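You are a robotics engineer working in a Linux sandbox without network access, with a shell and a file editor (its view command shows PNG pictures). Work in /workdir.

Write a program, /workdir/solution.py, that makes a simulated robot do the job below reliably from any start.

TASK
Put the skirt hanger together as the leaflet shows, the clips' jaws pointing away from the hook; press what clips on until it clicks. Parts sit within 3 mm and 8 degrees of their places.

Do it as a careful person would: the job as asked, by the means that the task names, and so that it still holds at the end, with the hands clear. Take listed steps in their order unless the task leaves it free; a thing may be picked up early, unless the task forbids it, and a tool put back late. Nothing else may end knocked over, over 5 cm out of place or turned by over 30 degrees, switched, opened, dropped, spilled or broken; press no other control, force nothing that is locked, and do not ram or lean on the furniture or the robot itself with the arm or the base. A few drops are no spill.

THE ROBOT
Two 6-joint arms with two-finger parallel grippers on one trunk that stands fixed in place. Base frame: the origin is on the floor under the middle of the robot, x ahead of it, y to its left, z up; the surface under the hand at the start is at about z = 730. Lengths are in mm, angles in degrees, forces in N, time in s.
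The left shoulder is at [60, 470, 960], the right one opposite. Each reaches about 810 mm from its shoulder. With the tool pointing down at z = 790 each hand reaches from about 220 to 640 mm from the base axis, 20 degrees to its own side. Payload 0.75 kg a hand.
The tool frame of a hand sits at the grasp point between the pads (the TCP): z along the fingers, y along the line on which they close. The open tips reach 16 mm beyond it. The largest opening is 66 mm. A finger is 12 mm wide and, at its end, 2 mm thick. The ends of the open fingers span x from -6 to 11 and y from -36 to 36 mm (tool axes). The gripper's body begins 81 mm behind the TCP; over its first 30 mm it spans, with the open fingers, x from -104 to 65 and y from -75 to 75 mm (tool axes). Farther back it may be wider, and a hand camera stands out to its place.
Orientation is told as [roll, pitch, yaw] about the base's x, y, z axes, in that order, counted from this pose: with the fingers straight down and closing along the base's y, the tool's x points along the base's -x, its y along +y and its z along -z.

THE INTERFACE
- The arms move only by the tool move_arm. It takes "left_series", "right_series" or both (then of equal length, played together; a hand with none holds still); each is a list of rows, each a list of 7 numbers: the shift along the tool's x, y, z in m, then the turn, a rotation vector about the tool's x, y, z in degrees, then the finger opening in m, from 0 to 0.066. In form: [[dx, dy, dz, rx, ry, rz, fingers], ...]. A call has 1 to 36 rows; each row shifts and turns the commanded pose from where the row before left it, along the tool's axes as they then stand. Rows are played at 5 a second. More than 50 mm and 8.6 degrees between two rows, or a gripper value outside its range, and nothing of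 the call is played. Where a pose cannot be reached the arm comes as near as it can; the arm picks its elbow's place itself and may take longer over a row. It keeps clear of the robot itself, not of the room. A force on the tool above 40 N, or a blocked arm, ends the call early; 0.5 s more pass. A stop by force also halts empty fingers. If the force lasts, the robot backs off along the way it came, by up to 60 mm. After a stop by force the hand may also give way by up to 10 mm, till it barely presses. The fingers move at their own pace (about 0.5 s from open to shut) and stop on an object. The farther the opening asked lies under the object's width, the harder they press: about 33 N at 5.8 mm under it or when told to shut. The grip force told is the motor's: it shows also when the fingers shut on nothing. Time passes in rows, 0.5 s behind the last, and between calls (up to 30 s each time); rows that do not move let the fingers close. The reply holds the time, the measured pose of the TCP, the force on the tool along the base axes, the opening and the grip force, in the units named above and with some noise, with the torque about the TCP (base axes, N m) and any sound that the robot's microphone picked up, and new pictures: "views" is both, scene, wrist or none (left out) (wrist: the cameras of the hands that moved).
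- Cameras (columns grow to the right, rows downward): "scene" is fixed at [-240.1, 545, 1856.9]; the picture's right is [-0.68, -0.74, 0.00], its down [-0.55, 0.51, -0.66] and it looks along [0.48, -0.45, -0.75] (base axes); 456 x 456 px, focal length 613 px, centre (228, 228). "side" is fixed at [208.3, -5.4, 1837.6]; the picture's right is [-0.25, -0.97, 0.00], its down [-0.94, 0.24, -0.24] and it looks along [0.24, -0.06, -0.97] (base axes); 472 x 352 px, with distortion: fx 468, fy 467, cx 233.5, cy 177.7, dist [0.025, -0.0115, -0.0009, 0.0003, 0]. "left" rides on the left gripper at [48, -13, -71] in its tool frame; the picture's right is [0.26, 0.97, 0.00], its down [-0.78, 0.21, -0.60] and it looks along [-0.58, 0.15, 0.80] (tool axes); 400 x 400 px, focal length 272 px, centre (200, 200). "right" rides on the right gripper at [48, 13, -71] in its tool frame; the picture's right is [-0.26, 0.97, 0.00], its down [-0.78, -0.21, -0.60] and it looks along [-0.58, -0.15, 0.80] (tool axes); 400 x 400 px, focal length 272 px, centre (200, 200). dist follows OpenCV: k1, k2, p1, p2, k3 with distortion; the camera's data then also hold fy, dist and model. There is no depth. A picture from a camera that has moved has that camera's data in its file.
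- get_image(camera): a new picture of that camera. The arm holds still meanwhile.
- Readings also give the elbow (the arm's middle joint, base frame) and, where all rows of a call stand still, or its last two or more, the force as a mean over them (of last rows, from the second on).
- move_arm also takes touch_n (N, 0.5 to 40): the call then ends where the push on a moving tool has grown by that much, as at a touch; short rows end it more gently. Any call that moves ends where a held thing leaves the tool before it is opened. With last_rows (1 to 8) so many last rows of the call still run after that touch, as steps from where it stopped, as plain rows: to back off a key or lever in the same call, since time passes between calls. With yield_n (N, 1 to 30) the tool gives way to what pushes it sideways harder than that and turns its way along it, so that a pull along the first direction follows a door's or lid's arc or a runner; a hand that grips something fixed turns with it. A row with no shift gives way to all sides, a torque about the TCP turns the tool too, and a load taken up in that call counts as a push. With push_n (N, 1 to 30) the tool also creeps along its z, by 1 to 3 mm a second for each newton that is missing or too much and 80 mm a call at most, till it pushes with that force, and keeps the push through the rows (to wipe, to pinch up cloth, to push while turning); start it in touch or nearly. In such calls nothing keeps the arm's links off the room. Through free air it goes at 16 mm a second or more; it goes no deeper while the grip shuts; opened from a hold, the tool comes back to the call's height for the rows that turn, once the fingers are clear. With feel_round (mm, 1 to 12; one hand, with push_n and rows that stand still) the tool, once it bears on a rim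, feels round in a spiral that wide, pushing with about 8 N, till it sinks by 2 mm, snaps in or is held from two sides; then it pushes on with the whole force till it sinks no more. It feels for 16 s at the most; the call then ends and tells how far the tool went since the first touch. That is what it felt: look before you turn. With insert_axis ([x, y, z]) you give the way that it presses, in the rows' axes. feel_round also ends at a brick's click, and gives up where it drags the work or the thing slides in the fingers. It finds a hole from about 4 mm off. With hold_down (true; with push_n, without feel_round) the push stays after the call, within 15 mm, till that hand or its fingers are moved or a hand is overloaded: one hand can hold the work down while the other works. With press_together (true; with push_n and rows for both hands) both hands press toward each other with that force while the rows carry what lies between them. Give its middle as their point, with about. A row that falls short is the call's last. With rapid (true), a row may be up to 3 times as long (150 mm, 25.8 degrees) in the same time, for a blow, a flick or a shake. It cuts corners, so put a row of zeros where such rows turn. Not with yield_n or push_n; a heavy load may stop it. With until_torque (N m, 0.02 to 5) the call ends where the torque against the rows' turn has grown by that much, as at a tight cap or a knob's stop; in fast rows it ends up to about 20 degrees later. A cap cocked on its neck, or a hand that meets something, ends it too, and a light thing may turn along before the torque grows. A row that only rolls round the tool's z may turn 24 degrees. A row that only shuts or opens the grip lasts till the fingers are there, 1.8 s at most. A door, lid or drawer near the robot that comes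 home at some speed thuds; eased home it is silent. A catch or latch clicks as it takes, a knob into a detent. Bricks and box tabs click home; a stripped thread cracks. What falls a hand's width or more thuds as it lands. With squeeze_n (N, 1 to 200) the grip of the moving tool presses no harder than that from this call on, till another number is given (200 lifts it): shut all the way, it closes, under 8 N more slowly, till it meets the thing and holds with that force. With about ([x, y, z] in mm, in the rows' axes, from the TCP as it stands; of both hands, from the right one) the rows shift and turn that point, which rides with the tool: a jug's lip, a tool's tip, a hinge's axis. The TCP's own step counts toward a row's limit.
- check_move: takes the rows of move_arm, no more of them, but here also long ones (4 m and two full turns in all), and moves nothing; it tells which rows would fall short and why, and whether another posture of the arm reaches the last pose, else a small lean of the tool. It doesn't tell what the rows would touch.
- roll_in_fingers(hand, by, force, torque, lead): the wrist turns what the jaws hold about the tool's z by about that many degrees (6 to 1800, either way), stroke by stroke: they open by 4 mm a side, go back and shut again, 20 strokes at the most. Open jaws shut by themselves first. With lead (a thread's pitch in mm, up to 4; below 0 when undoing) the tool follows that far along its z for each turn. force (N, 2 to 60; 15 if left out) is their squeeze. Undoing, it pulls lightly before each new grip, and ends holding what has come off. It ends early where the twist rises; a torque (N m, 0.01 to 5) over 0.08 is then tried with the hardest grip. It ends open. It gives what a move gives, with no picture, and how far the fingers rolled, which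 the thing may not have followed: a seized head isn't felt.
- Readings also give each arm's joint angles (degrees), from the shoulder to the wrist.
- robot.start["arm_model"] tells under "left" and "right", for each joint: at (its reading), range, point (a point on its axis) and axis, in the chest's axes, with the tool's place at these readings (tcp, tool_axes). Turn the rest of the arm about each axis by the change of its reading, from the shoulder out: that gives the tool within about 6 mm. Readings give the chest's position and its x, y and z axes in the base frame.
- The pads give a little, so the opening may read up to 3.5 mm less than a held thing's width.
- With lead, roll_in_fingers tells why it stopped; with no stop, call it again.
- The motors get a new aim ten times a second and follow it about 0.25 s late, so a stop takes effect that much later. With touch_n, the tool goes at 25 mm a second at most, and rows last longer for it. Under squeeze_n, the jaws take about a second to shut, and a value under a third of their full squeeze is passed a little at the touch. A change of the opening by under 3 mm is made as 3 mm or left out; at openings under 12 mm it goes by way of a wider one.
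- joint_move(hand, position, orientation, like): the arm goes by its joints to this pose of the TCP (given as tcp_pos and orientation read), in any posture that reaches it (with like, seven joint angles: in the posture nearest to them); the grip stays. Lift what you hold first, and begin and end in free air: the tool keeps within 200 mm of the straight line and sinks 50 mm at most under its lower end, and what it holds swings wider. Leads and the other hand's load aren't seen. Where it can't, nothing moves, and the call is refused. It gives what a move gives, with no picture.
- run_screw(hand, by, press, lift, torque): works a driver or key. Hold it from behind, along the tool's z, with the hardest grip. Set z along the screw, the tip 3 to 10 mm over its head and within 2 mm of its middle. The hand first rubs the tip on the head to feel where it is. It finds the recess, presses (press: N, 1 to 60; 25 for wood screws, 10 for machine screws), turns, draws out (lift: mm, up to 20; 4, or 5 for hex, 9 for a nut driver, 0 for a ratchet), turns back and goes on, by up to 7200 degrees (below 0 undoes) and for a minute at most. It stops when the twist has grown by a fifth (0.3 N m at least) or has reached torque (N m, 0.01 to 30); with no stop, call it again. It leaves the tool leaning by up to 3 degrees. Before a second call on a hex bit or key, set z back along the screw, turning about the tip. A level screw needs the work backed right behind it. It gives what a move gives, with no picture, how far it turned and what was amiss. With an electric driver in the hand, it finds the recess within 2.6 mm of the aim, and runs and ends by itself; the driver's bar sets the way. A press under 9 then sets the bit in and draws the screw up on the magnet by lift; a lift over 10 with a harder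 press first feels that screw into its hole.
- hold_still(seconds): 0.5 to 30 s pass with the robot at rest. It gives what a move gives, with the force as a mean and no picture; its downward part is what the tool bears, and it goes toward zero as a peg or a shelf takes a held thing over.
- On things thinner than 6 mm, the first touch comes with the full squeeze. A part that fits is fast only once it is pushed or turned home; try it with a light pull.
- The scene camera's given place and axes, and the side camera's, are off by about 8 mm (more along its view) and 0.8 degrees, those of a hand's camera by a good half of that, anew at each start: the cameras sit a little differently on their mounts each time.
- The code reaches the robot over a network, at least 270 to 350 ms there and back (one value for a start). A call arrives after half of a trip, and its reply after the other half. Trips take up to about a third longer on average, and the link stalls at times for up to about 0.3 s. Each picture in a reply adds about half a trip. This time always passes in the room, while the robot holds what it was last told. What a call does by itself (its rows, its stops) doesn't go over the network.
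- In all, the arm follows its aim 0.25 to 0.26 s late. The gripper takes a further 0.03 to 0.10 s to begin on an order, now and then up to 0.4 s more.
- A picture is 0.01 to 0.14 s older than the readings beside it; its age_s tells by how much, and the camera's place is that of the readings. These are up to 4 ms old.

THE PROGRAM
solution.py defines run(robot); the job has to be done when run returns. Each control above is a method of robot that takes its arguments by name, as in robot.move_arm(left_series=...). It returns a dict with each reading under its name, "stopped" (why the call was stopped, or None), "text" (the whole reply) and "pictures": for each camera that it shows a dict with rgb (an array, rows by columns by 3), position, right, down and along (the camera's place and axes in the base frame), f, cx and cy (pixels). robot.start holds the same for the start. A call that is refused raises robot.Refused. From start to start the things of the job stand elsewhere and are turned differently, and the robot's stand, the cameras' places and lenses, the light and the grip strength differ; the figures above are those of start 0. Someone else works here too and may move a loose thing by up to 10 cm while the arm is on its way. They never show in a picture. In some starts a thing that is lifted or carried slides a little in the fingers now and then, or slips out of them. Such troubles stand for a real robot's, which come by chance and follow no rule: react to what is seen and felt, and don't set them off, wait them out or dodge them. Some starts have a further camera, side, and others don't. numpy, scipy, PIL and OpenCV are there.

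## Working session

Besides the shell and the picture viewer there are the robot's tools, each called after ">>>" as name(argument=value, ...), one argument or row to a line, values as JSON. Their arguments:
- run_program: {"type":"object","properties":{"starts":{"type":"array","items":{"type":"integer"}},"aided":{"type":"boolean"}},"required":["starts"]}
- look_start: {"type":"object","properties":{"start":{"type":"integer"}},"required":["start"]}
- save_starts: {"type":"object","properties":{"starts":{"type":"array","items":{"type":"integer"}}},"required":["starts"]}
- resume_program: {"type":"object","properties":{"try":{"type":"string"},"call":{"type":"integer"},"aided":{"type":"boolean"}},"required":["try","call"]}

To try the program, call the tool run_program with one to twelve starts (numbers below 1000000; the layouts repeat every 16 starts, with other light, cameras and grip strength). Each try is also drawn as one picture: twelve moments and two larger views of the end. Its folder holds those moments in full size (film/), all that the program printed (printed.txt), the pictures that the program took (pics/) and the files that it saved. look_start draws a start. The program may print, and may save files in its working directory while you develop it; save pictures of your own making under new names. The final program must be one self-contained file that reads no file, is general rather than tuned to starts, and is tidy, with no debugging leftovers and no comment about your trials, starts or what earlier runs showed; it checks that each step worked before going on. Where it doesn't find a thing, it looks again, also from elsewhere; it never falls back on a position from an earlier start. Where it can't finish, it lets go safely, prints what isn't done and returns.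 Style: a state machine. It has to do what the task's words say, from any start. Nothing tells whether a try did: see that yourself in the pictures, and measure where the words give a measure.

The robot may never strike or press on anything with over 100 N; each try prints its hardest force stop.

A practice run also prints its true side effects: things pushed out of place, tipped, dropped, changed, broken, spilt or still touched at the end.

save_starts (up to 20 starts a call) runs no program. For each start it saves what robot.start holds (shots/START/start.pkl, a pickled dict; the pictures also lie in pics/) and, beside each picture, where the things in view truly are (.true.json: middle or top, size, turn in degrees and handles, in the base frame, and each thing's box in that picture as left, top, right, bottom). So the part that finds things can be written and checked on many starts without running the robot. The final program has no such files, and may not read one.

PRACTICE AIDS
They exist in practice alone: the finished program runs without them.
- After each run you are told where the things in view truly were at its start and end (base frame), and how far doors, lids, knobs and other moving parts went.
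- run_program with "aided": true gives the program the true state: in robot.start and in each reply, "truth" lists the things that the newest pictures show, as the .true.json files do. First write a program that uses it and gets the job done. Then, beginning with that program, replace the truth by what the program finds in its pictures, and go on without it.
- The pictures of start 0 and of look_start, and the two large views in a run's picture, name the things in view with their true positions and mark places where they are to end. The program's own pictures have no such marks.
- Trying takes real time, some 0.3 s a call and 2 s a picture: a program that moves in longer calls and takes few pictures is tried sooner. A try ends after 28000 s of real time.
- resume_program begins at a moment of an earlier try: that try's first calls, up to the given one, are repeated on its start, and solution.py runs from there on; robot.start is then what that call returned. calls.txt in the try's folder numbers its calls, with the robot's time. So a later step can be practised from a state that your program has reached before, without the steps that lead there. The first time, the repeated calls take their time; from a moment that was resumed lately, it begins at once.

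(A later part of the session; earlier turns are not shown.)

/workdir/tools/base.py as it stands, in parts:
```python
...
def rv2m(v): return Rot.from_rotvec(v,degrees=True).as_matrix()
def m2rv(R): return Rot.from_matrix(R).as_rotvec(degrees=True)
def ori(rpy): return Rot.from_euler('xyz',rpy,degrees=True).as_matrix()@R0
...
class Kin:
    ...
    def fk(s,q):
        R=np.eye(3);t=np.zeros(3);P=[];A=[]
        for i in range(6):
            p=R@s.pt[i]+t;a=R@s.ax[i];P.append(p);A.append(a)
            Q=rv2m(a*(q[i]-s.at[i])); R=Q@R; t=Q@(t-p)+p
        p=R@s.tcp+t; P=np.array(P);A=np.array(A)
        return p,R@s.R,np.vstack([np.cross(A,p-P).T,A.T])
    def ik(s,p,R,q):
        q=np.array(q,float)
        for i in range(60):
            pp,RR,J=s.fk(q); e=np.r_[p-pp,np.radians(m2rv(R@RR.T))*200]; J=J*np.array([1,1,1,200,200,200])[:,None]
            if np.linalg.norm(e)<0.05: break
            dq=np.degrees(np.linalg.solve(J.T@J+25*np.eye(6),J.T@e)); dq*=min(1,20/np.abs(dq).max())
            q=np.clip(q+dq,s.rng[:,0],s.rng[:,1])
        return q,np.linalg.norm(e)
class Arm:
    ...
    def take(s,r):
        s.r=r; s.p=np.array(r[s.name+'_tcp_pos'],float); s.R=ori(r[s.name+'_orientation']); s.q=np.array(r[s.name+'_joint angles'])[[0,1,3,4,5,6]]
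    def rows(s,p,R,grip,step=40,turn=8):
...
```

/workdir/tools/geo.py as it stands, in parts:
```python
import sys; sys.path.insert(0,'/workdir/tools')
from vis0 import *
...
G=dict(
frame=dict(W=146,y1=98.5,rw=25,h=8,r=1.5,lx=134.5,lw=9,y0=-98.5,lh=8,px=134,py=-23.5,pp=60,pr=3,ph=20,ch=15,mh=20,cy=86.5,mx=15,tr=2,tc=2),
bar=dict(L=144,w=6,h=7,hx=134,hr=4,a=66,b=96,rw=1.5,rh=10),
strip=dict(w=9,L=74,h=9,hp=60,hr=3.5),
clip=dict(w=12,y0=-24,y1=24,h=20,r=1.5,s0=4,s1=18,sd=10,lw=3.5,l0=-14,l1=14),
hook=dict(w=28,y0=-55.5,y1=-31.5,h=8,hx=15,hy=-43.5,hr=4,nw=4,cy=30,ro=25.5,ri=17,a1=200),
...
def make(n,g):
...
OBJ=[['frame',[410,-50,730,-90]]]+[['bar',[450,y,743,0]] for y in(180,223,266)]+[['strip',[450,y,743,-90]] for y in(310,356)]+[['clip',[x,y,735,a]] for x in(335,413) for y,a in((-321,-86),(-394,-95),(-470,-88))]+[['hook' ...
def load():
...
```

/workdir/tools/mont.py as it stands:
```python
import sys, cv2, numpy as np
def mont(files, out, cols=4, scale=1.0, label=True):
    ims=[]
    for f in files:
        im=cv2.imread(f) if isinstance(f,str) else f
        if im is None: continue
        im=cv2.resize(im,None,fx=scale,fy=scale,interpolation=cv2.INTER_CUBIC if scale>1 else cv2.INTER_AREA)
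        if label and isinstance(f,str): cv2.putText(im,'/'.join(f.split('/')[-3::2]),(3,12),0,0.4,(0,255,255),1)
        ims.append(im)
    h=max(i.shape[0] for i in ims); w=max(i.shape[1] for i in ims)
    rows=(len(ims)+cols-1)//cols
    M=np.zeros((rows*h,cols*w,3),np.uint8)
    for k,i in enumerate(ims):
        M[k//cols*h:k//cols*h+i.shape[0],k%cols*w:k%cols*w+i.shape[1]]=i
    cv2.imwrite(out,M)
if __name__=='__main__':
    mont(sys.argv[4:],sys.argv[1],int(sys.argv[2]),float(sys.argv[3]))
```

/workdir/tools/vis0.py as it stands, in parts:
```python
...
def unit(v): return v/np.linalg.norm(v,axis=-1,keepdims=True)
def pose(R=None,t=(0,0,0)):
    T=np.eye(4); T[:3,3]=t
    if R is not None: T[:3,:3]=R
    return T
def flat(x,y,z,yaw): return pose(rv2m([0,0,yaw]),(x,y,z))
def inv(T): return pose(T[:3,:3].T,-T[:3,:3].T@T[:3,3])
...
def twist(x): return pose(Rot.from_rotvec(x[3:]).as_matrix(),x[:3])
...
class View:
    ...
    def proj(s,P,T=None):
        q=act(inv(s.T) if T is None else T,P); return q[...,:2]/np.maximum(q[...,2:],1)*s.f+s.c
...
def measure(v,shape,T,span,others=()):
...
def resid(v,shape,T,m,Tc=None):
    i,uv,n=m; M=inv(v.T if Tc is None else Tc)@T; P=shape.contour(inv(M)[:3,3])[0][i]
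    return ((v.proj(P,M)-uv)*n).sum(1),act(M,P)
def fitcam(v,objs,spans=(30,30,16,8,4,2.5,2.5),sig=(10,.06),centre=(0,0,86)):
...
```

View /workdir/v/a.png

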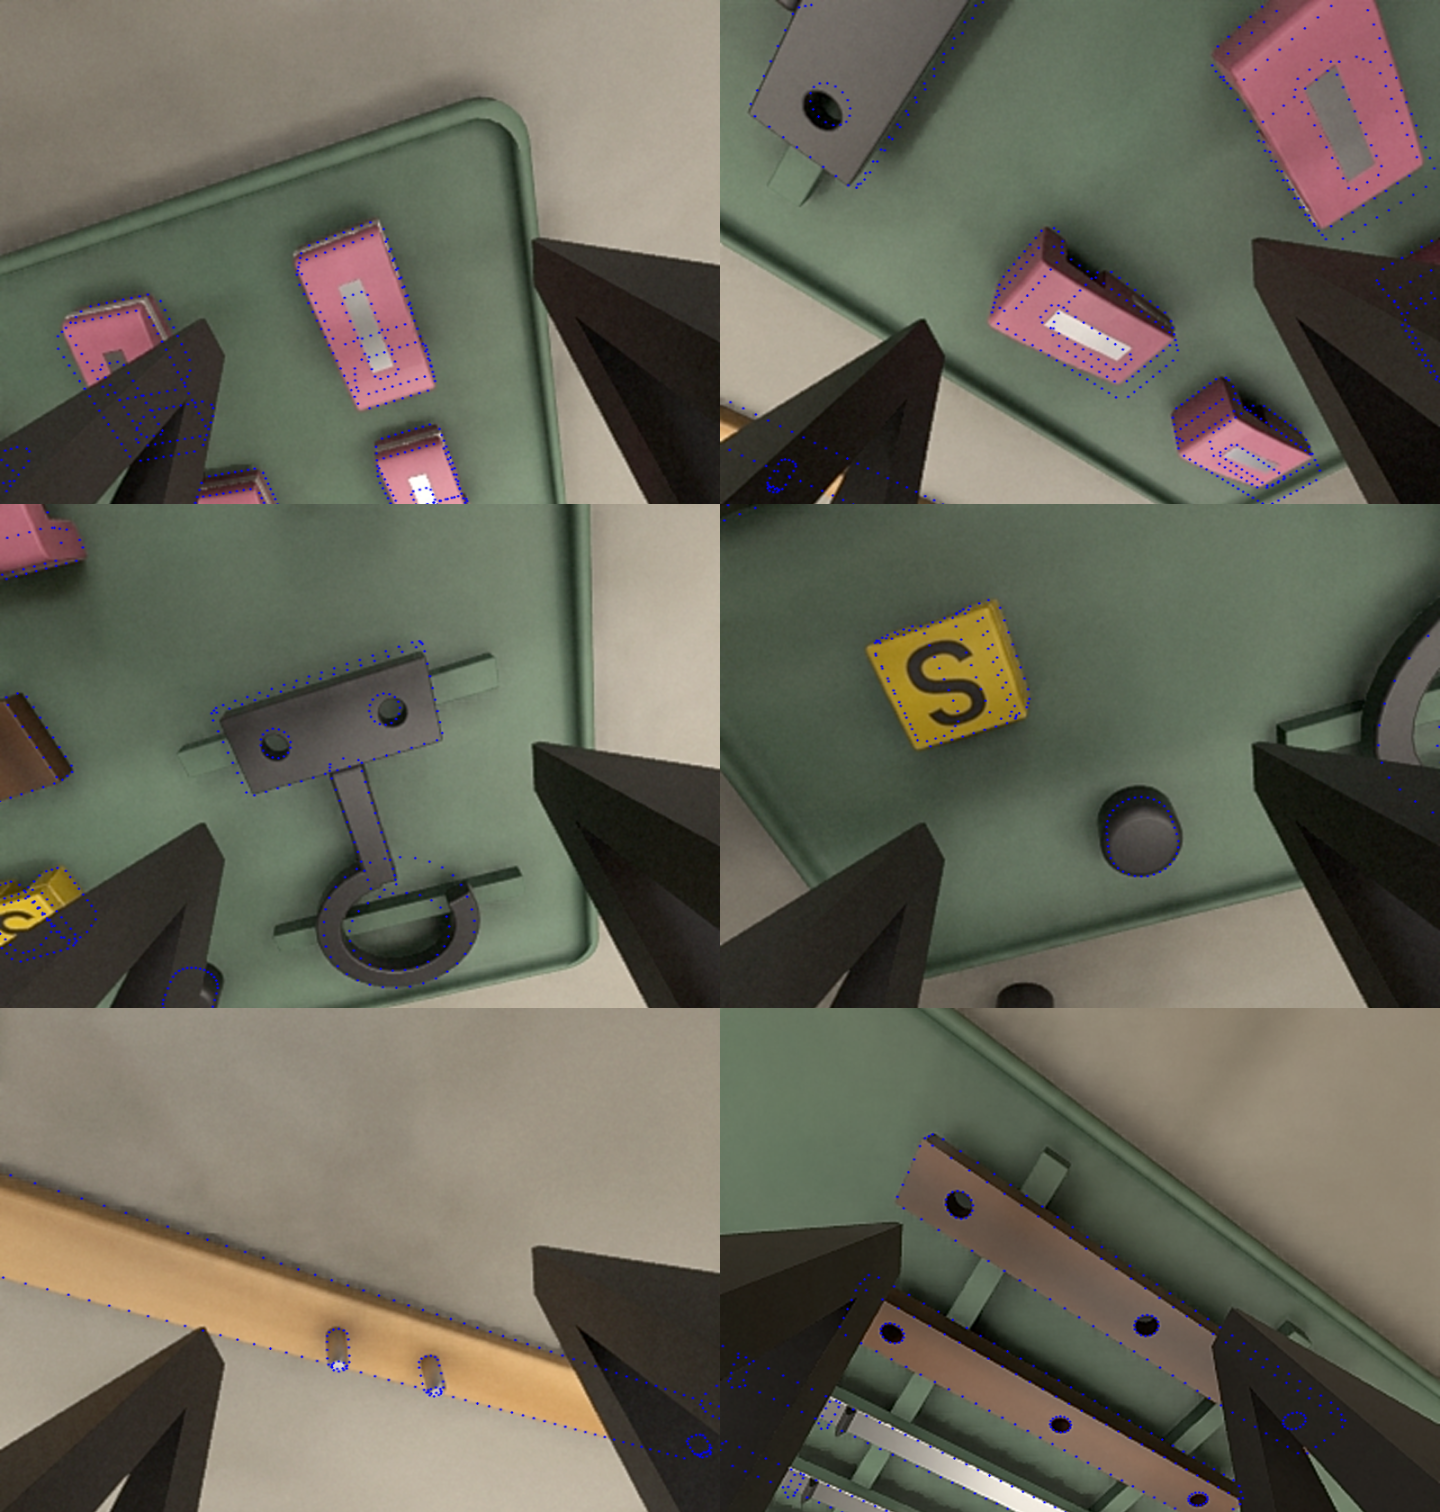

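```bash
cd /workdir; cat > /tmp/t.py <<'E'
import sys; sys.path.insert(0,'/workdir/tools')
from geo import *
import scipy.sparse as sp
V=load()
for v,c in zip(V,pickle.load(open('/tmp/cams.pkl','rb'))): v.T=c[0]
G['hook'].update(h=6,hr=3.5); G['clip'].update(y0=-23,lw=3,l0=-13,l1=13)
G0={n:dict(g) for n,g in G.items()}
fixed={('frame','W'),('frame','y1'),('bar','L')}
keys=[(n,k) for n in G for k in G[n] if (n,k) not in fixed]
O0=np.array([p for n,p in OBJ],float); O=O0.copy()
centre=np.array([0,0,86.]);C=pose(None,centre)
for rnd,span in enumerate([8,6,6,4,4,3,2.5,2.5]):
    S={n:make(n,g) for n,g in G.items()}; SD={(n,k):make(n,{**G[n],k:G[n][k]+.02}) for n,k in keys}
    objs=[(S[n],flat(*p)) for (n,_),p in zip(OBJ,O)]
    N=len(keys)+O.size+6*len(V); H=np.zeros((N,N)); b=np.zeros(N); allr={}
    for iv,v in enumerate(V):
        if rnd in(2,4): fitcam(v,objs,spans=(12,6,4))
        rr=[]
        for io,(sh,T) in enumerate(objs):
            n=OBJ[io][0]
            m=measure(v,sh,T,span,[o for o in objs if o[1] is not T and np.linalg.norm(o[1][:2,3]-T[:2,3])<130])
            if len(m[0])<8: continue
            e,q=resid(v,sh,T,m); nn=m[2]
            g=np.c_[nn,-(nn*q[:,:2]).sum(1)/q[:,2]]*v.f/q[:,2:]
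            cols=[i for i,k in enumerate(keys) if k[0]==n]
            J=[(resid(v,SD[keys[i]],T,m)[0]-e)/.02 for i in cols]
            for j in range(4): J.append((resid(v,sh,flat(*(O[io]+np.eye(4)[j]*.02)),m)[0]-e)/.02); cols.append(len(keys)+io*4+j)
            J=np.c_[np.array(J).T,-np.c_[g,np.cross(q-centre,g)]]; cols+=list(len(keys)+O.size+6*iv+np.arange(6))
            sc=max(.35,span/6); w=1/(1+(e/sc)**2)/sc**2/4*(q[:,2]<330)*(np.abs(J[:,:-6]).max(1)<30)
            H[np.ix_(cols,cols)]+=J.T@(J*w[:,None]); b[cols]+=J.T@(w*e); allr.setdefault(n,[]).append(e[q[:,2]<330]); rr.append(e)
        v.med=np.median(np.abs(np.concatenate(rr))) if rr else 9
    W=np.r_[np.ones(len(keys))/1.5**2,np.tile([1/.5**2,1/.5**2,1/.3**2,1/.5**2],len(O)),np.tile(1/np.repeat([10,.06],3)**2,len(V))]
    W[len(keys):len(keys)+4]=1e4
    x=np.r_[[G[n][k]-G0[n][k] for n,k in keys],(O-O0).ravel(),np.zeros(6*len(V))]
    d=-np.linalg.solve(H+np.diag(W),b+W*x); Cov=np.linalg.inv(H+np.diag(W))
    for i,(n,k) in enumerate(keys): G[n][k]+=d[i]
    O+=d[len(keys):len(keys)+O.size].reshape(-1,4)
    for iv,v in enumerate(V):
        j=len(keys)+O.size+6*iv; v.T=v.T@C@twist(d[j:j+6])@inv(C); v.cov=Cov[j:j+6,j:j+6]
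print({n:round(float(np.median(np.abs(np.concatenate(e)))),2) for n,e in allr.items()})
for n in G: print(n,' '.join(f'{k}={x:.2f}' for k,x in G[n].items()))
print((O-O0).T)
print(np.array([v.med for v in V]))
pickle.dump((G,O,[(v.T,v.cov,v.med) for v in V]),open('/workdir/tools/ba.pkl','wb'))
E
time python3 /tmp/t.py
```

```text
{'frame': 0.15, 'bar': 0.2, 'hook': 0.36, 'strip': 0.13, 'clip': 0.42, 'plate': 0.18, 'marker': 0.21, 'cap': 0.29}
frame W=146.00 y1=98.50 rw=25.01 h=7.80 r=0.84 lx=135.25 lw=8.63 y0=-97.67 lh=7.37 px=135.14 py=-23.95 pp=60.02 pr=2.88 ph=20.62 ch=15.53 mh=21.22 cy=86.17 mx=16.04 tr=1.86 tc=1.59
bar L=144.00 w=5.88 h=5.37 hx=135.08 hr=3.51 a=60.50 b=89.55 rw=1.36 rh=8.22
strip w=9.07 L=74.04 h=8.80 hp=60.06 hr=3.23
clip w=11.71 y0=-22.72 y1=24.58 h=17.82 r=0.34 s0=3.91 s1=17.09 sd=10.50 lw=3.07 l0=-14.32 l1=12.89
hook w=26.93 y0=-53.72 y1=-32.16 h=3.12 hx=15.98 hy=-42.91 hr=3.16 nw=3.82 cy=28.70 ro=26.27 ri=18.92 a1=200.00
plate w=35.79 L=11.83 h=8.42 hx=15.95 hr=3.41
marker w=12.65 L=10.65 h=15.86 t=11.11 lw=12.67 sw=5.86 r=-0.55
cap R=8.82 h=12.57 r=0.09
[[-0.    0.9   0.77  0.66  0.62  0.53  0.1  -0.24 -0.38  0.28  0.05 -0.01  0.04  0.5   0.59  0.51]
 [-0.    0.16  0.21  0.27  0.37  0.4   0.24  0.05  0.14  0.03 -0.16 -0.17  0.13  0.04 -0.15 -0.14]
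 [-0.   -0.11 -0.07  0.04 -0.02  0.03  0.25  0.07  0.07  0.01 -0.27 -0.25  3.23 -0.62 -0.55 -0.04]
 [ 0.    0.09  0.07  0.08  0.12  0.16  0.02  0.69 -0.24  0.16  0.41 -0.14 -0.09 -0.22 -0.18  0.01]]
[0.18 0.07 0.31 0.13 0.12 0.61 0.32 0.33 0.28 0.73 0.75 0.19 0.28 0.14 0.24 0.31 0.33 0.29 0.33 0.38 0.21 0.42 0.24 0.86 0.08 0.16 0.18 0.32 0.14 0.61 0.21 0.48 0.38 0.56 0.6  0.17 0.4  0.46 0.08
 0.13 0.17 0.14 0.13 0.12 0.22 0.08 0.31 0.21 0.14 1.13 0.29 0.53 0.32 0.24 1.23 0.64 0.33 0.17 0.25 0.32 0.43 0.31 0.36 0.43 0.28 0.48 0.15 0.61 0.52 0.1  0.18 0.36 0.18 0.56 0.14 0.36 0.37 0.53
 0.43 0.17 0.35 0.75 0.24 0.26 0.45 0.2  0.23 0.19 0.35 0.2  0.38 0.45 0.42 0.41 0.31 0.18 0.27 0.15 0.1  0.12 0.18 0.23 0.13 0.16 0.13 0.15 0.2  0.12]
real	1m1.856s
user	1m2.590s
sys	0m0.356s
```

```bash
cd /workdir
cat > /tmp/t.py <<'E'
import sys; sys.path.insert(0,'/workdir/tools')
from geo import *
from scipy.optimize import least_squares
V=load(); G,O,cams=pickle.load(open('/workdir/tools/ba.pkl','rb'))
C=pose(None,[0,0,86.])
def chain(K,q):
    R=np.eye(3);t=np.zeros(3);P=[];A=[]
    for i in range(6):
        p=R@K.pt[i]+t;a=R@K.ax[i];P.append(p);A.append(a)
        Q=rv2m(a*(q[i]-K.at[i])); R=Q@R; t=Q@(t-p)+p
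    return np.array(P),np.array(A),R@K.tcp+t,R@K.R
def grav(K,q):
    P,A,p,R=chain(K,q)
    ms=[(1,.8,P[1]*.3+P[2]*.7),(2,.75,P[2]*.4+P[4]*.6),(4,.75,P[4]+R[:,2]*85-R[:,0]*5)]
    return np.array([sum(m*9.81e-3*A[j]@np.cross(c-P[j],[0,0,-1]) for l,m,c in ms if l>=j) for j in range(6)])
for arm in('right','left'):
  for tag in(0,1):
    vs=[(v,c) for v,c in zip(V,cams) if v.arm==arm and v.tag==tag and c[2]<.5]
    K=Kin(vs[0][0].start,arm); D=[];prev=None
    for v,c in vs:
        Tt=pose(ori(v.r[arm+'_orientation']),v.r[arm+'_tcp_pos'])
        q=K.ik(Tt[:3,3],Tt[:3,:3],np.array(v.r[arm+'_joint angles'])[[0,1,3,4,5,6]])[0]
        cov=c[1]*4+np.diag(np.repeat([.5,.002],3)**2)
        D.append((q,grav(K,q),inv(Tt)@v.read,c[0],np.linalg.cholesky(np.linalg.inv(cov)).T,np.sqrt(np.diag(c[1]))))
    def res(x,raw=False,use=1):
        out=[]
        for q,g,M,T,Lw,sd in D:
            p,R,_=K.fk(q+x[:6]+use*x[12:18]*g); Tc=twist(x[18:24]*[1,1,1,.01745,.01745,.01745])@pose(R,p)@M@twist(x[6:12]*[1,1,1,.01745,.01745,.01745])
            E=inv(Tc@C)@T@C; e=np.r_[E[:3,3],Rot.from_matrix(E[:3,:3]).as_rotvec()]
            out.append(np.r_[Tc[:3,:3]@e[:3],np.degrees(Tc[:3,:3]@e[3:])] if raw else Lw@e)
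        return np.array(out) if raw else np.r_[np.ravel(out),x/np.r_[[2]*6,[3]*3,[.5]*3,[1]*6,[3]*3,[.01]*3]]
    s=least_squares(res,np.zeros(24),loss='soft_l1'); x=s.x
    print(arm,tag,len(D),'off',x[:6],'mount',x[6:12],'\n   comp',x[12:18],'base',x[18:21],'cost',round(s.cost))
    good=[i for i,d in enumerate(D) if d[5][:3].max()<.7]
    e=res(x,True)[good]; print('   rms',np.sqrt((e**2).mean(0)),len(good))
    if tag==0: print(e[:14])
    print('   M',D[0][2][:3,3],D[3][2][:3,3])
E
time python3 /tmp/t.py
```

```text
right 0 31 off [-1.2   0.9  -0.79  3.55  2.08 -1.77] mount [-2.35 -2.55 -2.51 -0.37  0.08  0.02] 
   comp [ 0.   -0.07 -0.02 -0.2  -0.84 -0.  ] base [ 3.08  0.11 -1.12] cost 82
   rms [0.39 0.56 1.42 0.32 0.46 0.13] 24
[[ 0.88 -0.06  1.15 -0.12  0.79  0.12]
 [ 0.27 -0.18  0.15  0.19 -0.09  0.12]
 [-0.28 -0.07  0.7   0.22  0.11  0.01]
 [ 0.04 -0.86  0.53  0.32 -0.24  0.14]
 [ 0.08 -0.51  0.35  0.25  0.24  0.13]
 [-0.   -0.91  0.89  0.33 -0.03  0.05]
 [ 0.68 -0.41  2.81  0.51  0.62  0.11]
 [ 0.14  0.65  0.04 -0.2  -0.01 -0.13]
 [ 0.24  0.32 -1.63 -0.06  0.36 -0.02]
 [ 0.1   0.57 -0.03  0.12  0.09 -0.01]
 [ 0.21  0.27 -0.02 -0.03  0.18 -0.13]
 [-0.52  1.34 -0.35 -0.48  0.12 -0.23]
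 [ 0.67  0.54 -0.76 -0.13  0.44 -0.01]
 [-0.16 -0.33  1.34  0.11  0.48  0.29]]
   M [ 48.15  12.9  -70.98] [ 47.94  12.68 -71.34]
right 1 18 off [-1.04  0.74 -0.75  3.54  2.08 -1.7 ] mount [-0.92  2.04  2.    0.37  0.17  0.07] 
   comp [-0.   -0.09  0.06  0.81 -0.89 -0.  ] base [ 4.94 -2.7  -2.3 ] cost 38
   rms [0.65 0.55 0.98 0.26 0.34 0.13] 15
   M [ 47.96  12.95 -71.  ] [ 47.97  12.79 -70.94]
left 0 26 off [ 0.51  0.35 -0.29 -1.32  3.23  0.35] mount [ 3.29  1.04 -0.81  0.05 -0.15 -0.21] 
   comp [ 0.   -0.01  0.01 -0.02  0.17  0.  ] base [11.06 -0.14  0.27] cost 15
   rms [0.26 0.2  0.39 0.09 0.09 0.08] 21
[[-0.14  0.31 -0.68 -0.2  -0.01 -0.06]
 [ 0.39 -0.33 -0.65 -0.04  0.15 -0.17]
 [-0.29 -0.18 -0.13 -0.02 -0.05  0.03]
 [-0.41  0.32 -0.53  0.03 -0.16 -0.1 ]
 [-0.12 -0.15  0.23  0.08 -0.13 -0.01]
 [-0.01  0.31  0.48  0.16  0.13 -0.18]
 [ 0.11  0.05 -0.07 -0.01 -0.05 -0.01]
 [-0.5  -0.51 -0.76  0.02 -0.1   0.03]
 [-0.04  0.11  0.28  0.15 -0.02  0.06]
 [-0.22 -0.07  0.62  0.08 -0.04  0.08]
 [-0.09 -0.17  0.39  0.08 -0.03  0.03]
 [ 0.09 -0.05  0.13  0.18  0.04  0.08]
 [ 0.1  -0.17  0.06  0.01  0.02  0.03]
 [ 0.35 -0.09  0.17  0.13  0.07  0.13]]
   M [ 48.45 -12.82 -70.58] [ 48.08 -13.2  -70.31]
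left 1 17 off [ 0.48  0.27 -0.17 -1.22  3.29  0.19] mount [-4.76 -0.13 -0.57 -0.02  0.12  0.16] 
   comp [ 0.   -0.   -0.03 -0.14  0.13 -0.  ] base [10.58 -0.8   0.82] cost 11
   rms [0.27 0.18 0.53 0.07 0.09 0.04] 11
   M [ 48.5  -12.34 -70.48] [ 48.21 -12.43 -70.66]
real	0m10.131s
user	0m10.024s
sys	0m0.231s
```

```bash
cd /workdir
cat > /tmp/t.py <<'E'
import sys; sys.path.insert(0,'/workdir/tools')
from vis0 import *
from mont import mont
log=pickle.load(open('/workdir/runs/006_start0/log.pkl','rb'))
ims=[]
M=np.array([[.26,.97,0],[-.78,.21,-.6],[-.58,.15,.8]]).T
for e in log[1:]:
    if e['tag']=='finger' and e['arm']=='left' and e['r']['left_grip_width'] in (65.9,20.0):
        v=View(e['r']['pictures']['left']); w=e['r']['left_grip_width']
        Tt=pose(ori(e['r']['left_orientation']),e['r']['left_tcp_pos']); v.T=inv(Tt)@v.read@twist(np.array([3.29,1.04,-.81,0,0,0]))
        im=cv2.resize((255*(v.rgb[:,:,::-1]/255.)**0.5).astype(np.uint8),None,fx=4,fy=4,interpolation=cv2.INTER_CUBIC)
        for sg in(-1,1):
            for x in range(-12,19,6):
                for z in range(-16,21,4):
                    u=(v.proj([x,sg*w/2,z])+.5)*4; cv2.circle(im,(int(u[0]),int(u[1])),4 if (x==0 and z in(0,16)) else 2,(0,0,255) if x==0 else (255,255,0),-1)
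        ims.append(im[400:900,200:1400])
mont(ims,'/workdir/v/a.png',1)
print(inv(Tt)@v.read)
E
python3 /tmp/t.py
```

```text
[[ 2.54387130e-01 -7.75577924e-01 -5.77724911e-01  4.83692128e+01]
 [ 9.67102233e-01  2.03589791e-01  1.52526942e-01 -1.27707585e+01]
 [-6.77635125e-04 -5.97519942e-01  8.01853764e-01 -7.07033732e+01]
 [ 0.00000000e+00  0.00000000e+00  0.00000000e+00  1.00000000e+00]]
```

View /workdir/v/a.png

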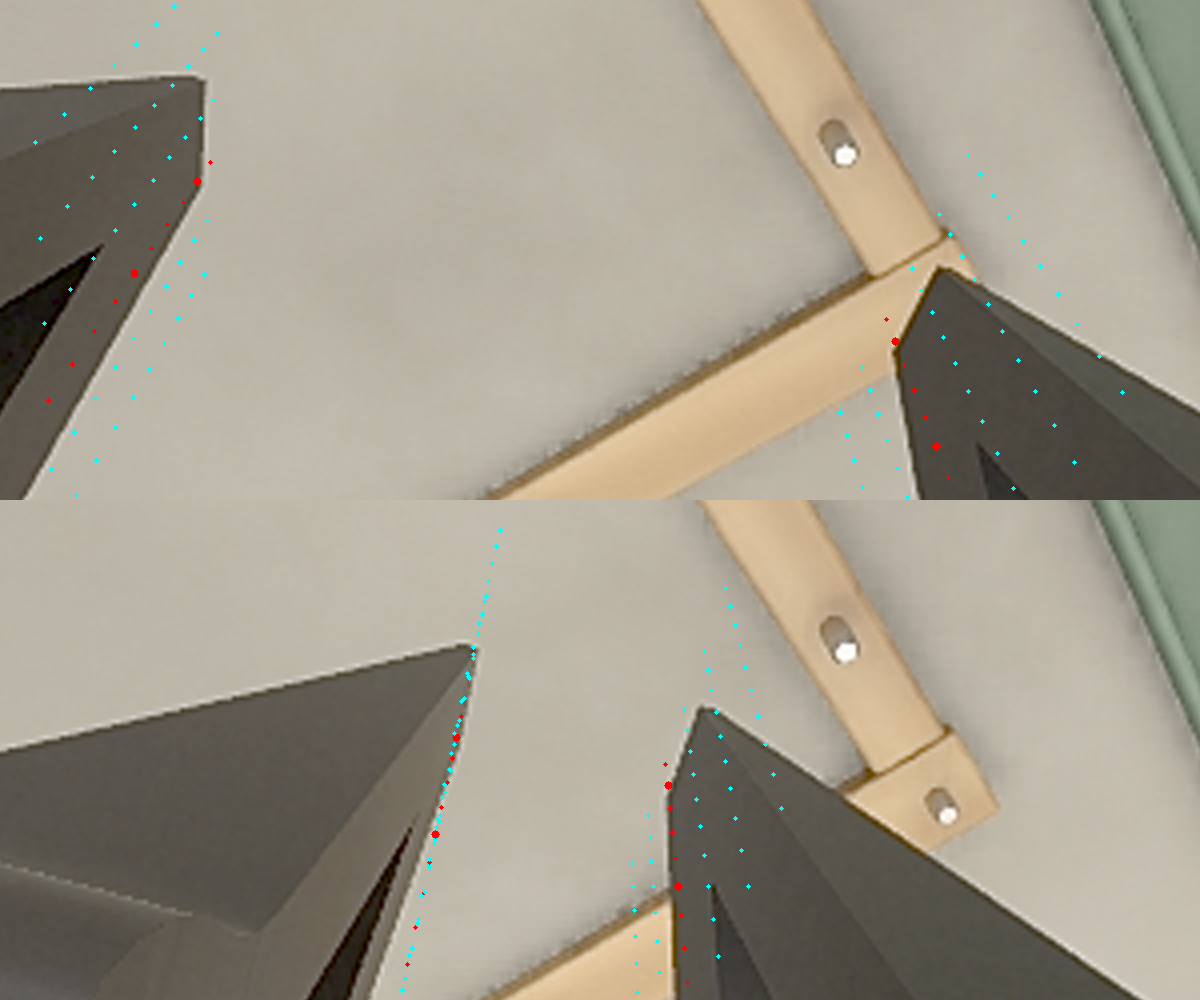

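```bash
cd /workdir; cat > /tmp/t.py <<'E'
import sys; sys.path.insert(0,'/workdir/tools')
from vis0 import *
from mont import mont
from scipy.optimize import least_squares
np.set_printoptions(suppress=True,linewidth=200,precision=3)
D=[]
for s in range(16):
    r=pickle.load(open(f'/workdir/shots/{s}/start.pkl','rb'))
    for a in('left','right'): D.append((s,a,r))
for s in(0,16):
    for e in pickle.load(open(f'/workdir/runs/006_start{s}/log.pkl','rb'))[1:]:
        if e['tag']=='finger' and e['r'][e['arm']+'_grip_width']>15: D.append((s,e['arm'],e['r']))
V=[];Ms={'left':[],'right':[]}
for s,a,r in D:
    v=View(r['pictures'][a]); v.w=r[a+'_grip_width']; v.key=(s,a); V.append(v)
    Ms[a].append(inv(pose(ori(r[a+'_orientation']),r[a+'_tcp_pos']))@v.read)
M={a:pose(Rot.from_matrix(np.array(m)[:,:3,:3]).mean().as_matrix(),np.array(m)[:,:3,3].mean(0)) for a,m in Ms.items()}
for a in M: print(a,M[a][:3,3],m2rv(M[a][:3,:3]),np.array(Ms[a])[:,:3,3].std(0))
keys=sorted(set(v.key for v in V))
g0=np.array([-1,11,16,16,-9,0,1.5,22,14,0.])
def pts(g,w):
    xa,xb,za,zb,xf,yf,t,xo,yo,y0=g;P=[];T=[];O=[]
    for sg in(-1,1):
        for a,b,f,o in(((xa,y0,za),(xb,y0,zb),np.linspace(.2,.8,5),(0,-1,0)),((xa,y0,za),(xf,yf,-30),np.linspace(.08,1.3,22),(0,-1,0)),((xb,t,zb),(xo,yo,-20),np.linspace(.1,1,18),(1,0,0))):
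            a=np.array(a,float);b=np.array(b,float); p=a+(b-a)*f[:,None]; m=np.array([1,sg,1])
            P.append((p+[0,w/2,0])*m);T.append(np.tile(unit(b-a)*m,(len(f),1)));O.append(np.tile(np.array(o)*m,(len(f),1)))
    return map(np.vstack,(P,T,O))
def cam(x,v): k=len(g0)+6*keys.index(v.key); return M[v.key[1]]@twist(x[k:k+6]*[1,1,1,.01745,.01745,.01745])
x=np.r_[g0,np.zeros(6*len(keys))]
for span in(30,25,12,6,3,2):
    ms=[]
    for v in V:
        v.T=cam(x,v); P,T,O=pts(x[:len(g0)],v.w); uv=v.proj(P); t=unit(v.proj(P+T*.1)-uv); n=np.c_[t[:,1],-t[:,0]]; n*=np.sign((n*(v.proj(P+O*.1)-uv)).sum(1))[:,None]
        s=np.arange(-span-3,span+3.01,.5); g=(uv[:,None]+n[:,None]*s[None,:,None]).astype(np.float32)
        c=cv2.remap(v.im,g[...,0],g[...,1],cv2.INTER_LINEAR,borderMode=cv2.BORDER_REPLICATE).sum(-1)
        G=np.roll(c,-1,1)-np.roll(c,1,1); sc=G*(np.roll(c,4,1)<190)*(np.abs(s)<=span); j=sc.argmax(1).clip(1,len(s)-2);a=np.arange(len(j))
        d=s[j]+np.clip(.25*(G[a,j-1]-G[a,j+1])/np.minimum(G[a,j-1]-2*G[a,j]+G[a,j+1],-1e-6),-.5,.5)
        ok=(sc[a,j]>25)&(uv>4).all(1)&(uv<395).all(1)
        if v.w<35: ok[(5 if v.key[1]=='left' else 50):(27 if v.key[1]=='left' else 72)]=0
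        ms.append((ok,uv+n*d[:,None],n))
    def res(x):
        out=[]
        for v,(ok,uv,n) in zip(V,ms):
            P,_,_=pts(x[:len(g0)],v.w); out.append(((v.proj(P,inv(cam(x,v)))-uv)*n).sum(1)*ok/max(.5,span/5))
        return np.r_[np.concatenate(out),(x[:len(g0)]-g0)/5,x[len(g0):]/np.tile([3,3,3,.4,.4,.4],len(keys))]
    sp=np.zeros((len(res(x)),len(x)),bool); sp[:,:len(g0)]=1
    for i,v in enumerate(V): k=len(g0)+6*keys.index(v.key); sp[i*90:i*90+90,k:k+6]=1
    sp[-len(x):]|=np.eye(len(x),dtype=bool)
    x=least_squares(res,x,loss='soft_l1',jac_sparsity=sp,max_nfev=15,x_scale='jac').x
    print(span,x[:len(g0)],np.median(np.abs(res(x))[res(x)!=0]))
m=x[len(g0):].reshape(-1,6); print(m.mean(0),m.std(0),np.abs(m).max(0))
for k in((0,'left'),(0,'right'),(16,'left'),(16,'right')): print(k,m[keys.index(k)])
print(np.median(np.abs(res(x)[:90*len(V)].reshape(-1,90)),0).round(1))
E
time python3 /tmp/t.py
```

```text
left [ 48.116 -12.56  -70.311] [-31.171 -23.984  72.454] [0.614 0.377 0.643]
right [ 48.025  12.67  -71.104] [-25.701 -33.393 100.807] [0.153 0.175 0.153]
30 [ -1.631   8.498  17.087  16.261 -14.769   3.39    3.333  15.869  21.245   0.195] 0.11936071611558718
25 [ -2.008   8.43   18.217  18.169 -14.379   3.566   1.287  16.484  16.916   0.516] 0.09547778724952762
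12 [ -0.659   9.245  17.052  16.949 -16.031   4.23    1.837  16.518  18.163   0.138] 0.0951163623230026
6 [ -0.38    9.362  15.847  15.724 -16.497   4.432   2.155  16.635  17.625   0.02 ] 0.11603090425709744
3 [ -0.292   9.469  15.265  15.167 -16.528   4.489   2.107  16.585  17.446  -0.015] 0.2010035637494218
2 [ -0.527   9.275  15.535  15.439 -16.912   4.526   2.077  16.409  17.568  -0.021] 0.21019332184166592
[-0.201 -0.454 -0.636 -0.031 -0.033  0.057] [3.062 3.066 5.502 0.253 0.473 0.453] [ 8.418  8.533 12.637  0.777  1.821  2.111]
(0, 'left') [ 2.986  0.794 -2.057  0.     0.078 -0.425]
(0, 'right') [-1.459 -4.364 -1.934 -0.292 -0.438  0.069]
(16, 'left') [-5.114  0.112 -1.835  0.016  0.418  0.001]
(16, 'right') [-0.4    0.054  2.693  0.357 -0.391 -0.029]
[0.2 0.2 0.1 0.3 0.2 0.2 0.3 0.1 0.2 0.1 0.1 0.1 0.2 0.1 0.1 0.1 0.1 0.1 0.1 0.1 0.1 0.1 0.1 0.  0.  0.  0.  0.2 0.1 0.3 0.2 0.1 0.2 0.1 0.1 0.2 0.2 0.1 0.1 0.2 0.1 0.  0.  0.  0.  0.2 0.2 0.2 0.2
 0.3 0.3 0.1 0.2 0.2 0.2 0.1 0.2 0.1 0.1 0.2 0.2 0.2 0.2 0.1 0.2 0.2 0.2 0.1 0.2 0.2 0.1 0.1 0.2 0.2 0.2 0.2 0.2 0.2 0.1 0.2 0.1 0.2 0.1 0.2 0.1 0.2 0.  0.  0.  0. ]
real	0m10.501s
user	0m10.453s
sys	0m0.232s
```

```bash
cd /workdir; python3 - <<'E'
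s=open('/tmp/t.py').read()
s=s.replace("keys=sorted","for a in Ms: print(a,np.array(Ms[a])[:16,:3,3].T.round(1))\nM['left']=pose(np.diag([1,-1,1.])@M['right'][:3,:3]@np.diag([-1,1,1.]),(48,-12.7,-71.1)); print(m2rv(M['left'][:3,:3]))\nkeys=sorted")
s=s.replace("    x=least_squares(res,x,loss='soft_l1',jac_sparsity=sp,max_nfev=15,x_scale='jac').x","""    from scipy.optimize._numdiff import approx_derivative
    for it in range(5):
        r=res(x); J=approx_derivative(res,x,method='2-point',abs_step=1e-4,sparsity=sp).toarray(); w=1/(1+r**2); w[-len(x):]=1
        x=x-np.linalg.solve(J.T@(J*w[:,None]),J.T@(w*r))""")
s=s.replace("in(30,25,12,6,3,2)","in(30,30,25,12,6,3,2,2)").replace("print(np.median(np.abs(res(x)[:90","print(m[:32].T.round(1))\n0 and print(np.median(np.abs(res(x)[:90")
open('/tmp/t.py','w').write(s)
E
python3 /tmp/t.py
```

```text
left [ 48.116 -12.56  -70.311] [-31.171 -23.984  72.454] [0.614 0.377 0.643]
right [ 48.025  12.67  -71.104] [-25.701 -33.393 100.807] [0.153 0.175 0.153]
left [[ 48.3  47.8  48.2  48.3  45.4  48.   47.6  47.8  48.2  48.3  48.6  47.9  48.5  48.   48.5  48.5]
 [-12.4 -12.2 -12.6 -12.7 -11.7 -12.1 -12.1 -13.2 -12.6 -12.5 -13.2 -13.2 -12.8 -12.6 -12.9 -12.2]
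 [-70.1 -70.5 -70.4 -70.4 -67.3 -70.4 -70.5 -70.3 -70.5 -70.5 -70.5 -70.5 -70.3 -70.7 -70.4 -70.3]]
right [[ 48.   48.1  48.   47.8  48.   47.7  48.   48.1  47.8  48.1  48.   48.   48.1  48.3  47.6  48. ]
 [ 12.6  12.7  12.4  12.5  12.8  12.8  12.9  12.6  12.7  12.4  12.5  12.8  12.5  12.9  12.5  12.5]
 [-70.9 -71.  -71.1 -71.  -71.  -71.  -71.1 -71.2 -71.2 -71.3 -71.2 -71.  -71.1 -70.9 -71.  -71.3]]
[-31.177 -23.995  72.415]
30 [ -0.976   8.524  15.452  15.306 -15.524   3.486   3.862  15.529  21.475  -0.2  ] 0.09930718823884033
30 [ -1.286   8.481  15.819  15.789 -16.076   3.903   2.109  16.22   16.217  -0.04 ] 0.06472059785941638
25 [ -1.248   8.574  15.849  15.714 -16.476   4.071   2.185  15.957  17.346  -0.033] 0.06356901401734842
12 [ -1.183   8.576  15.952  15.814 -17.345   4.419   2.264  15.909  17.626  -0.005] 0.07099206762542556
6 [ -1.163   8.656  15.923  15.838 -17.54    4.513   2.081  15.896  17.687   0.002] 0.10763861674387183
3 [ -1.114   8.699  15.833  15.728 -17.592   4.554   2.082  15.876  17.748  -0.019] 0.17796175309187195
2 [ -1.107   8.711  15.75   15.662 -17.587   4.556   2.066  15.863  17.736  -0.026] 0.20943003594623466
2 [ -1.104   8.707  15.74   15.645 -17.574   4.549   2.067  15.863  17.709  -0.025] 0.20970674469017253
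[-0.291 -0.264 -0.246 -0.025  0.008  0.035] [2.722 2.853 5.154 0.274 0.306 0.3  ] [ 5.723  8.198 11.552  0.877  0.731  0.72 ]
(0, 'left') [ 2.988  0.605 -0.948  0.038  0.081 -0.39 ]
(0, 'right') [-1.279 -4.149 -1.366 -0.351 -0.458  0.063]
(16, 'left') [-5.093 -0.136 -0.741  0.009  0.403  0.031]
(16, 'right') [-0.281  0.343  3.228  0.342 -0.374 -0.027]
[[  3.   -1.3  -1.6  -2.1   1.2   2.9  -0.1  -0.1   0.2  -1.1  -3.7   5.7  -0.2   2.1   0.4   5.4  -2.4   3.5  -4.6   0.2  -4.    1.    0.8  -0.8   1.1   0.8  -3.6  -3.6  -0.8  -3.5   3.5  -3.1]
 [  0.6  -4.1   3.3   4.9  -1.   -0.6   0.3   2.8   2.6  -2.5  -4.1   1.   -4.   -1.1   4.   -8.2   2.6  -1.6   0.4  -0.6  -1.7   2.   -0.3   2.9   2.5   4.1  -1.2  -1.1  -1.9  -3.6  -1.6  -4.1]
 [ -0.9  -1.4   2.5   1.   -5.8  -0.8  -9.9  -4.  -11.6   2.6   5.3  -9.4   4.8  -3.9  -0.7   6.    4.5  -1.2  -2.7  -1.9   2.8  -3.1 -11.4   2.2  -1.3   4.   -2.7   5.9   6.8  10.4   2.    1.1]
 [  0.   -0.4  -0.1  -0.4  -0.2   0.1  -0.1  -0.3  -0.1  -0.9   0.3  -0.1   0.3   0.4   0.    0.6   0.1   0.1  -0.   -0.1   0.2  -0.6   0.1   0.1  -0.2  -0.1  -0.1  -0.   -0.1  -0.1   0.1   0.2]
 [  0.1  -0.5   0.7  -0.3   0.3   0.2  -0.3   0.2   0.5  -0.3  -0.1  -0.3  -0.4   0.1  -0.1  -0.1   0.1  -0.   -0.1  -0.2  -0.   -0.3   0.7  -0.1  -0.    0.    0.4  -0.4   0.4  -0.3   0.1   0.1]
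 [ -0.4   0.1  -0.1  -0.3   0.1   0.4  -0.6  -0.2  -0.1  -0.3   0.2   0.1   0.2   0.7  -0.1  -0.1   0.4   0.3   0.1   0.   -0.   -0.5   0.1  -0.2  -0.2   0.4   0.2   0.6   0.4   0.2  -0.1  -0.4]]
```

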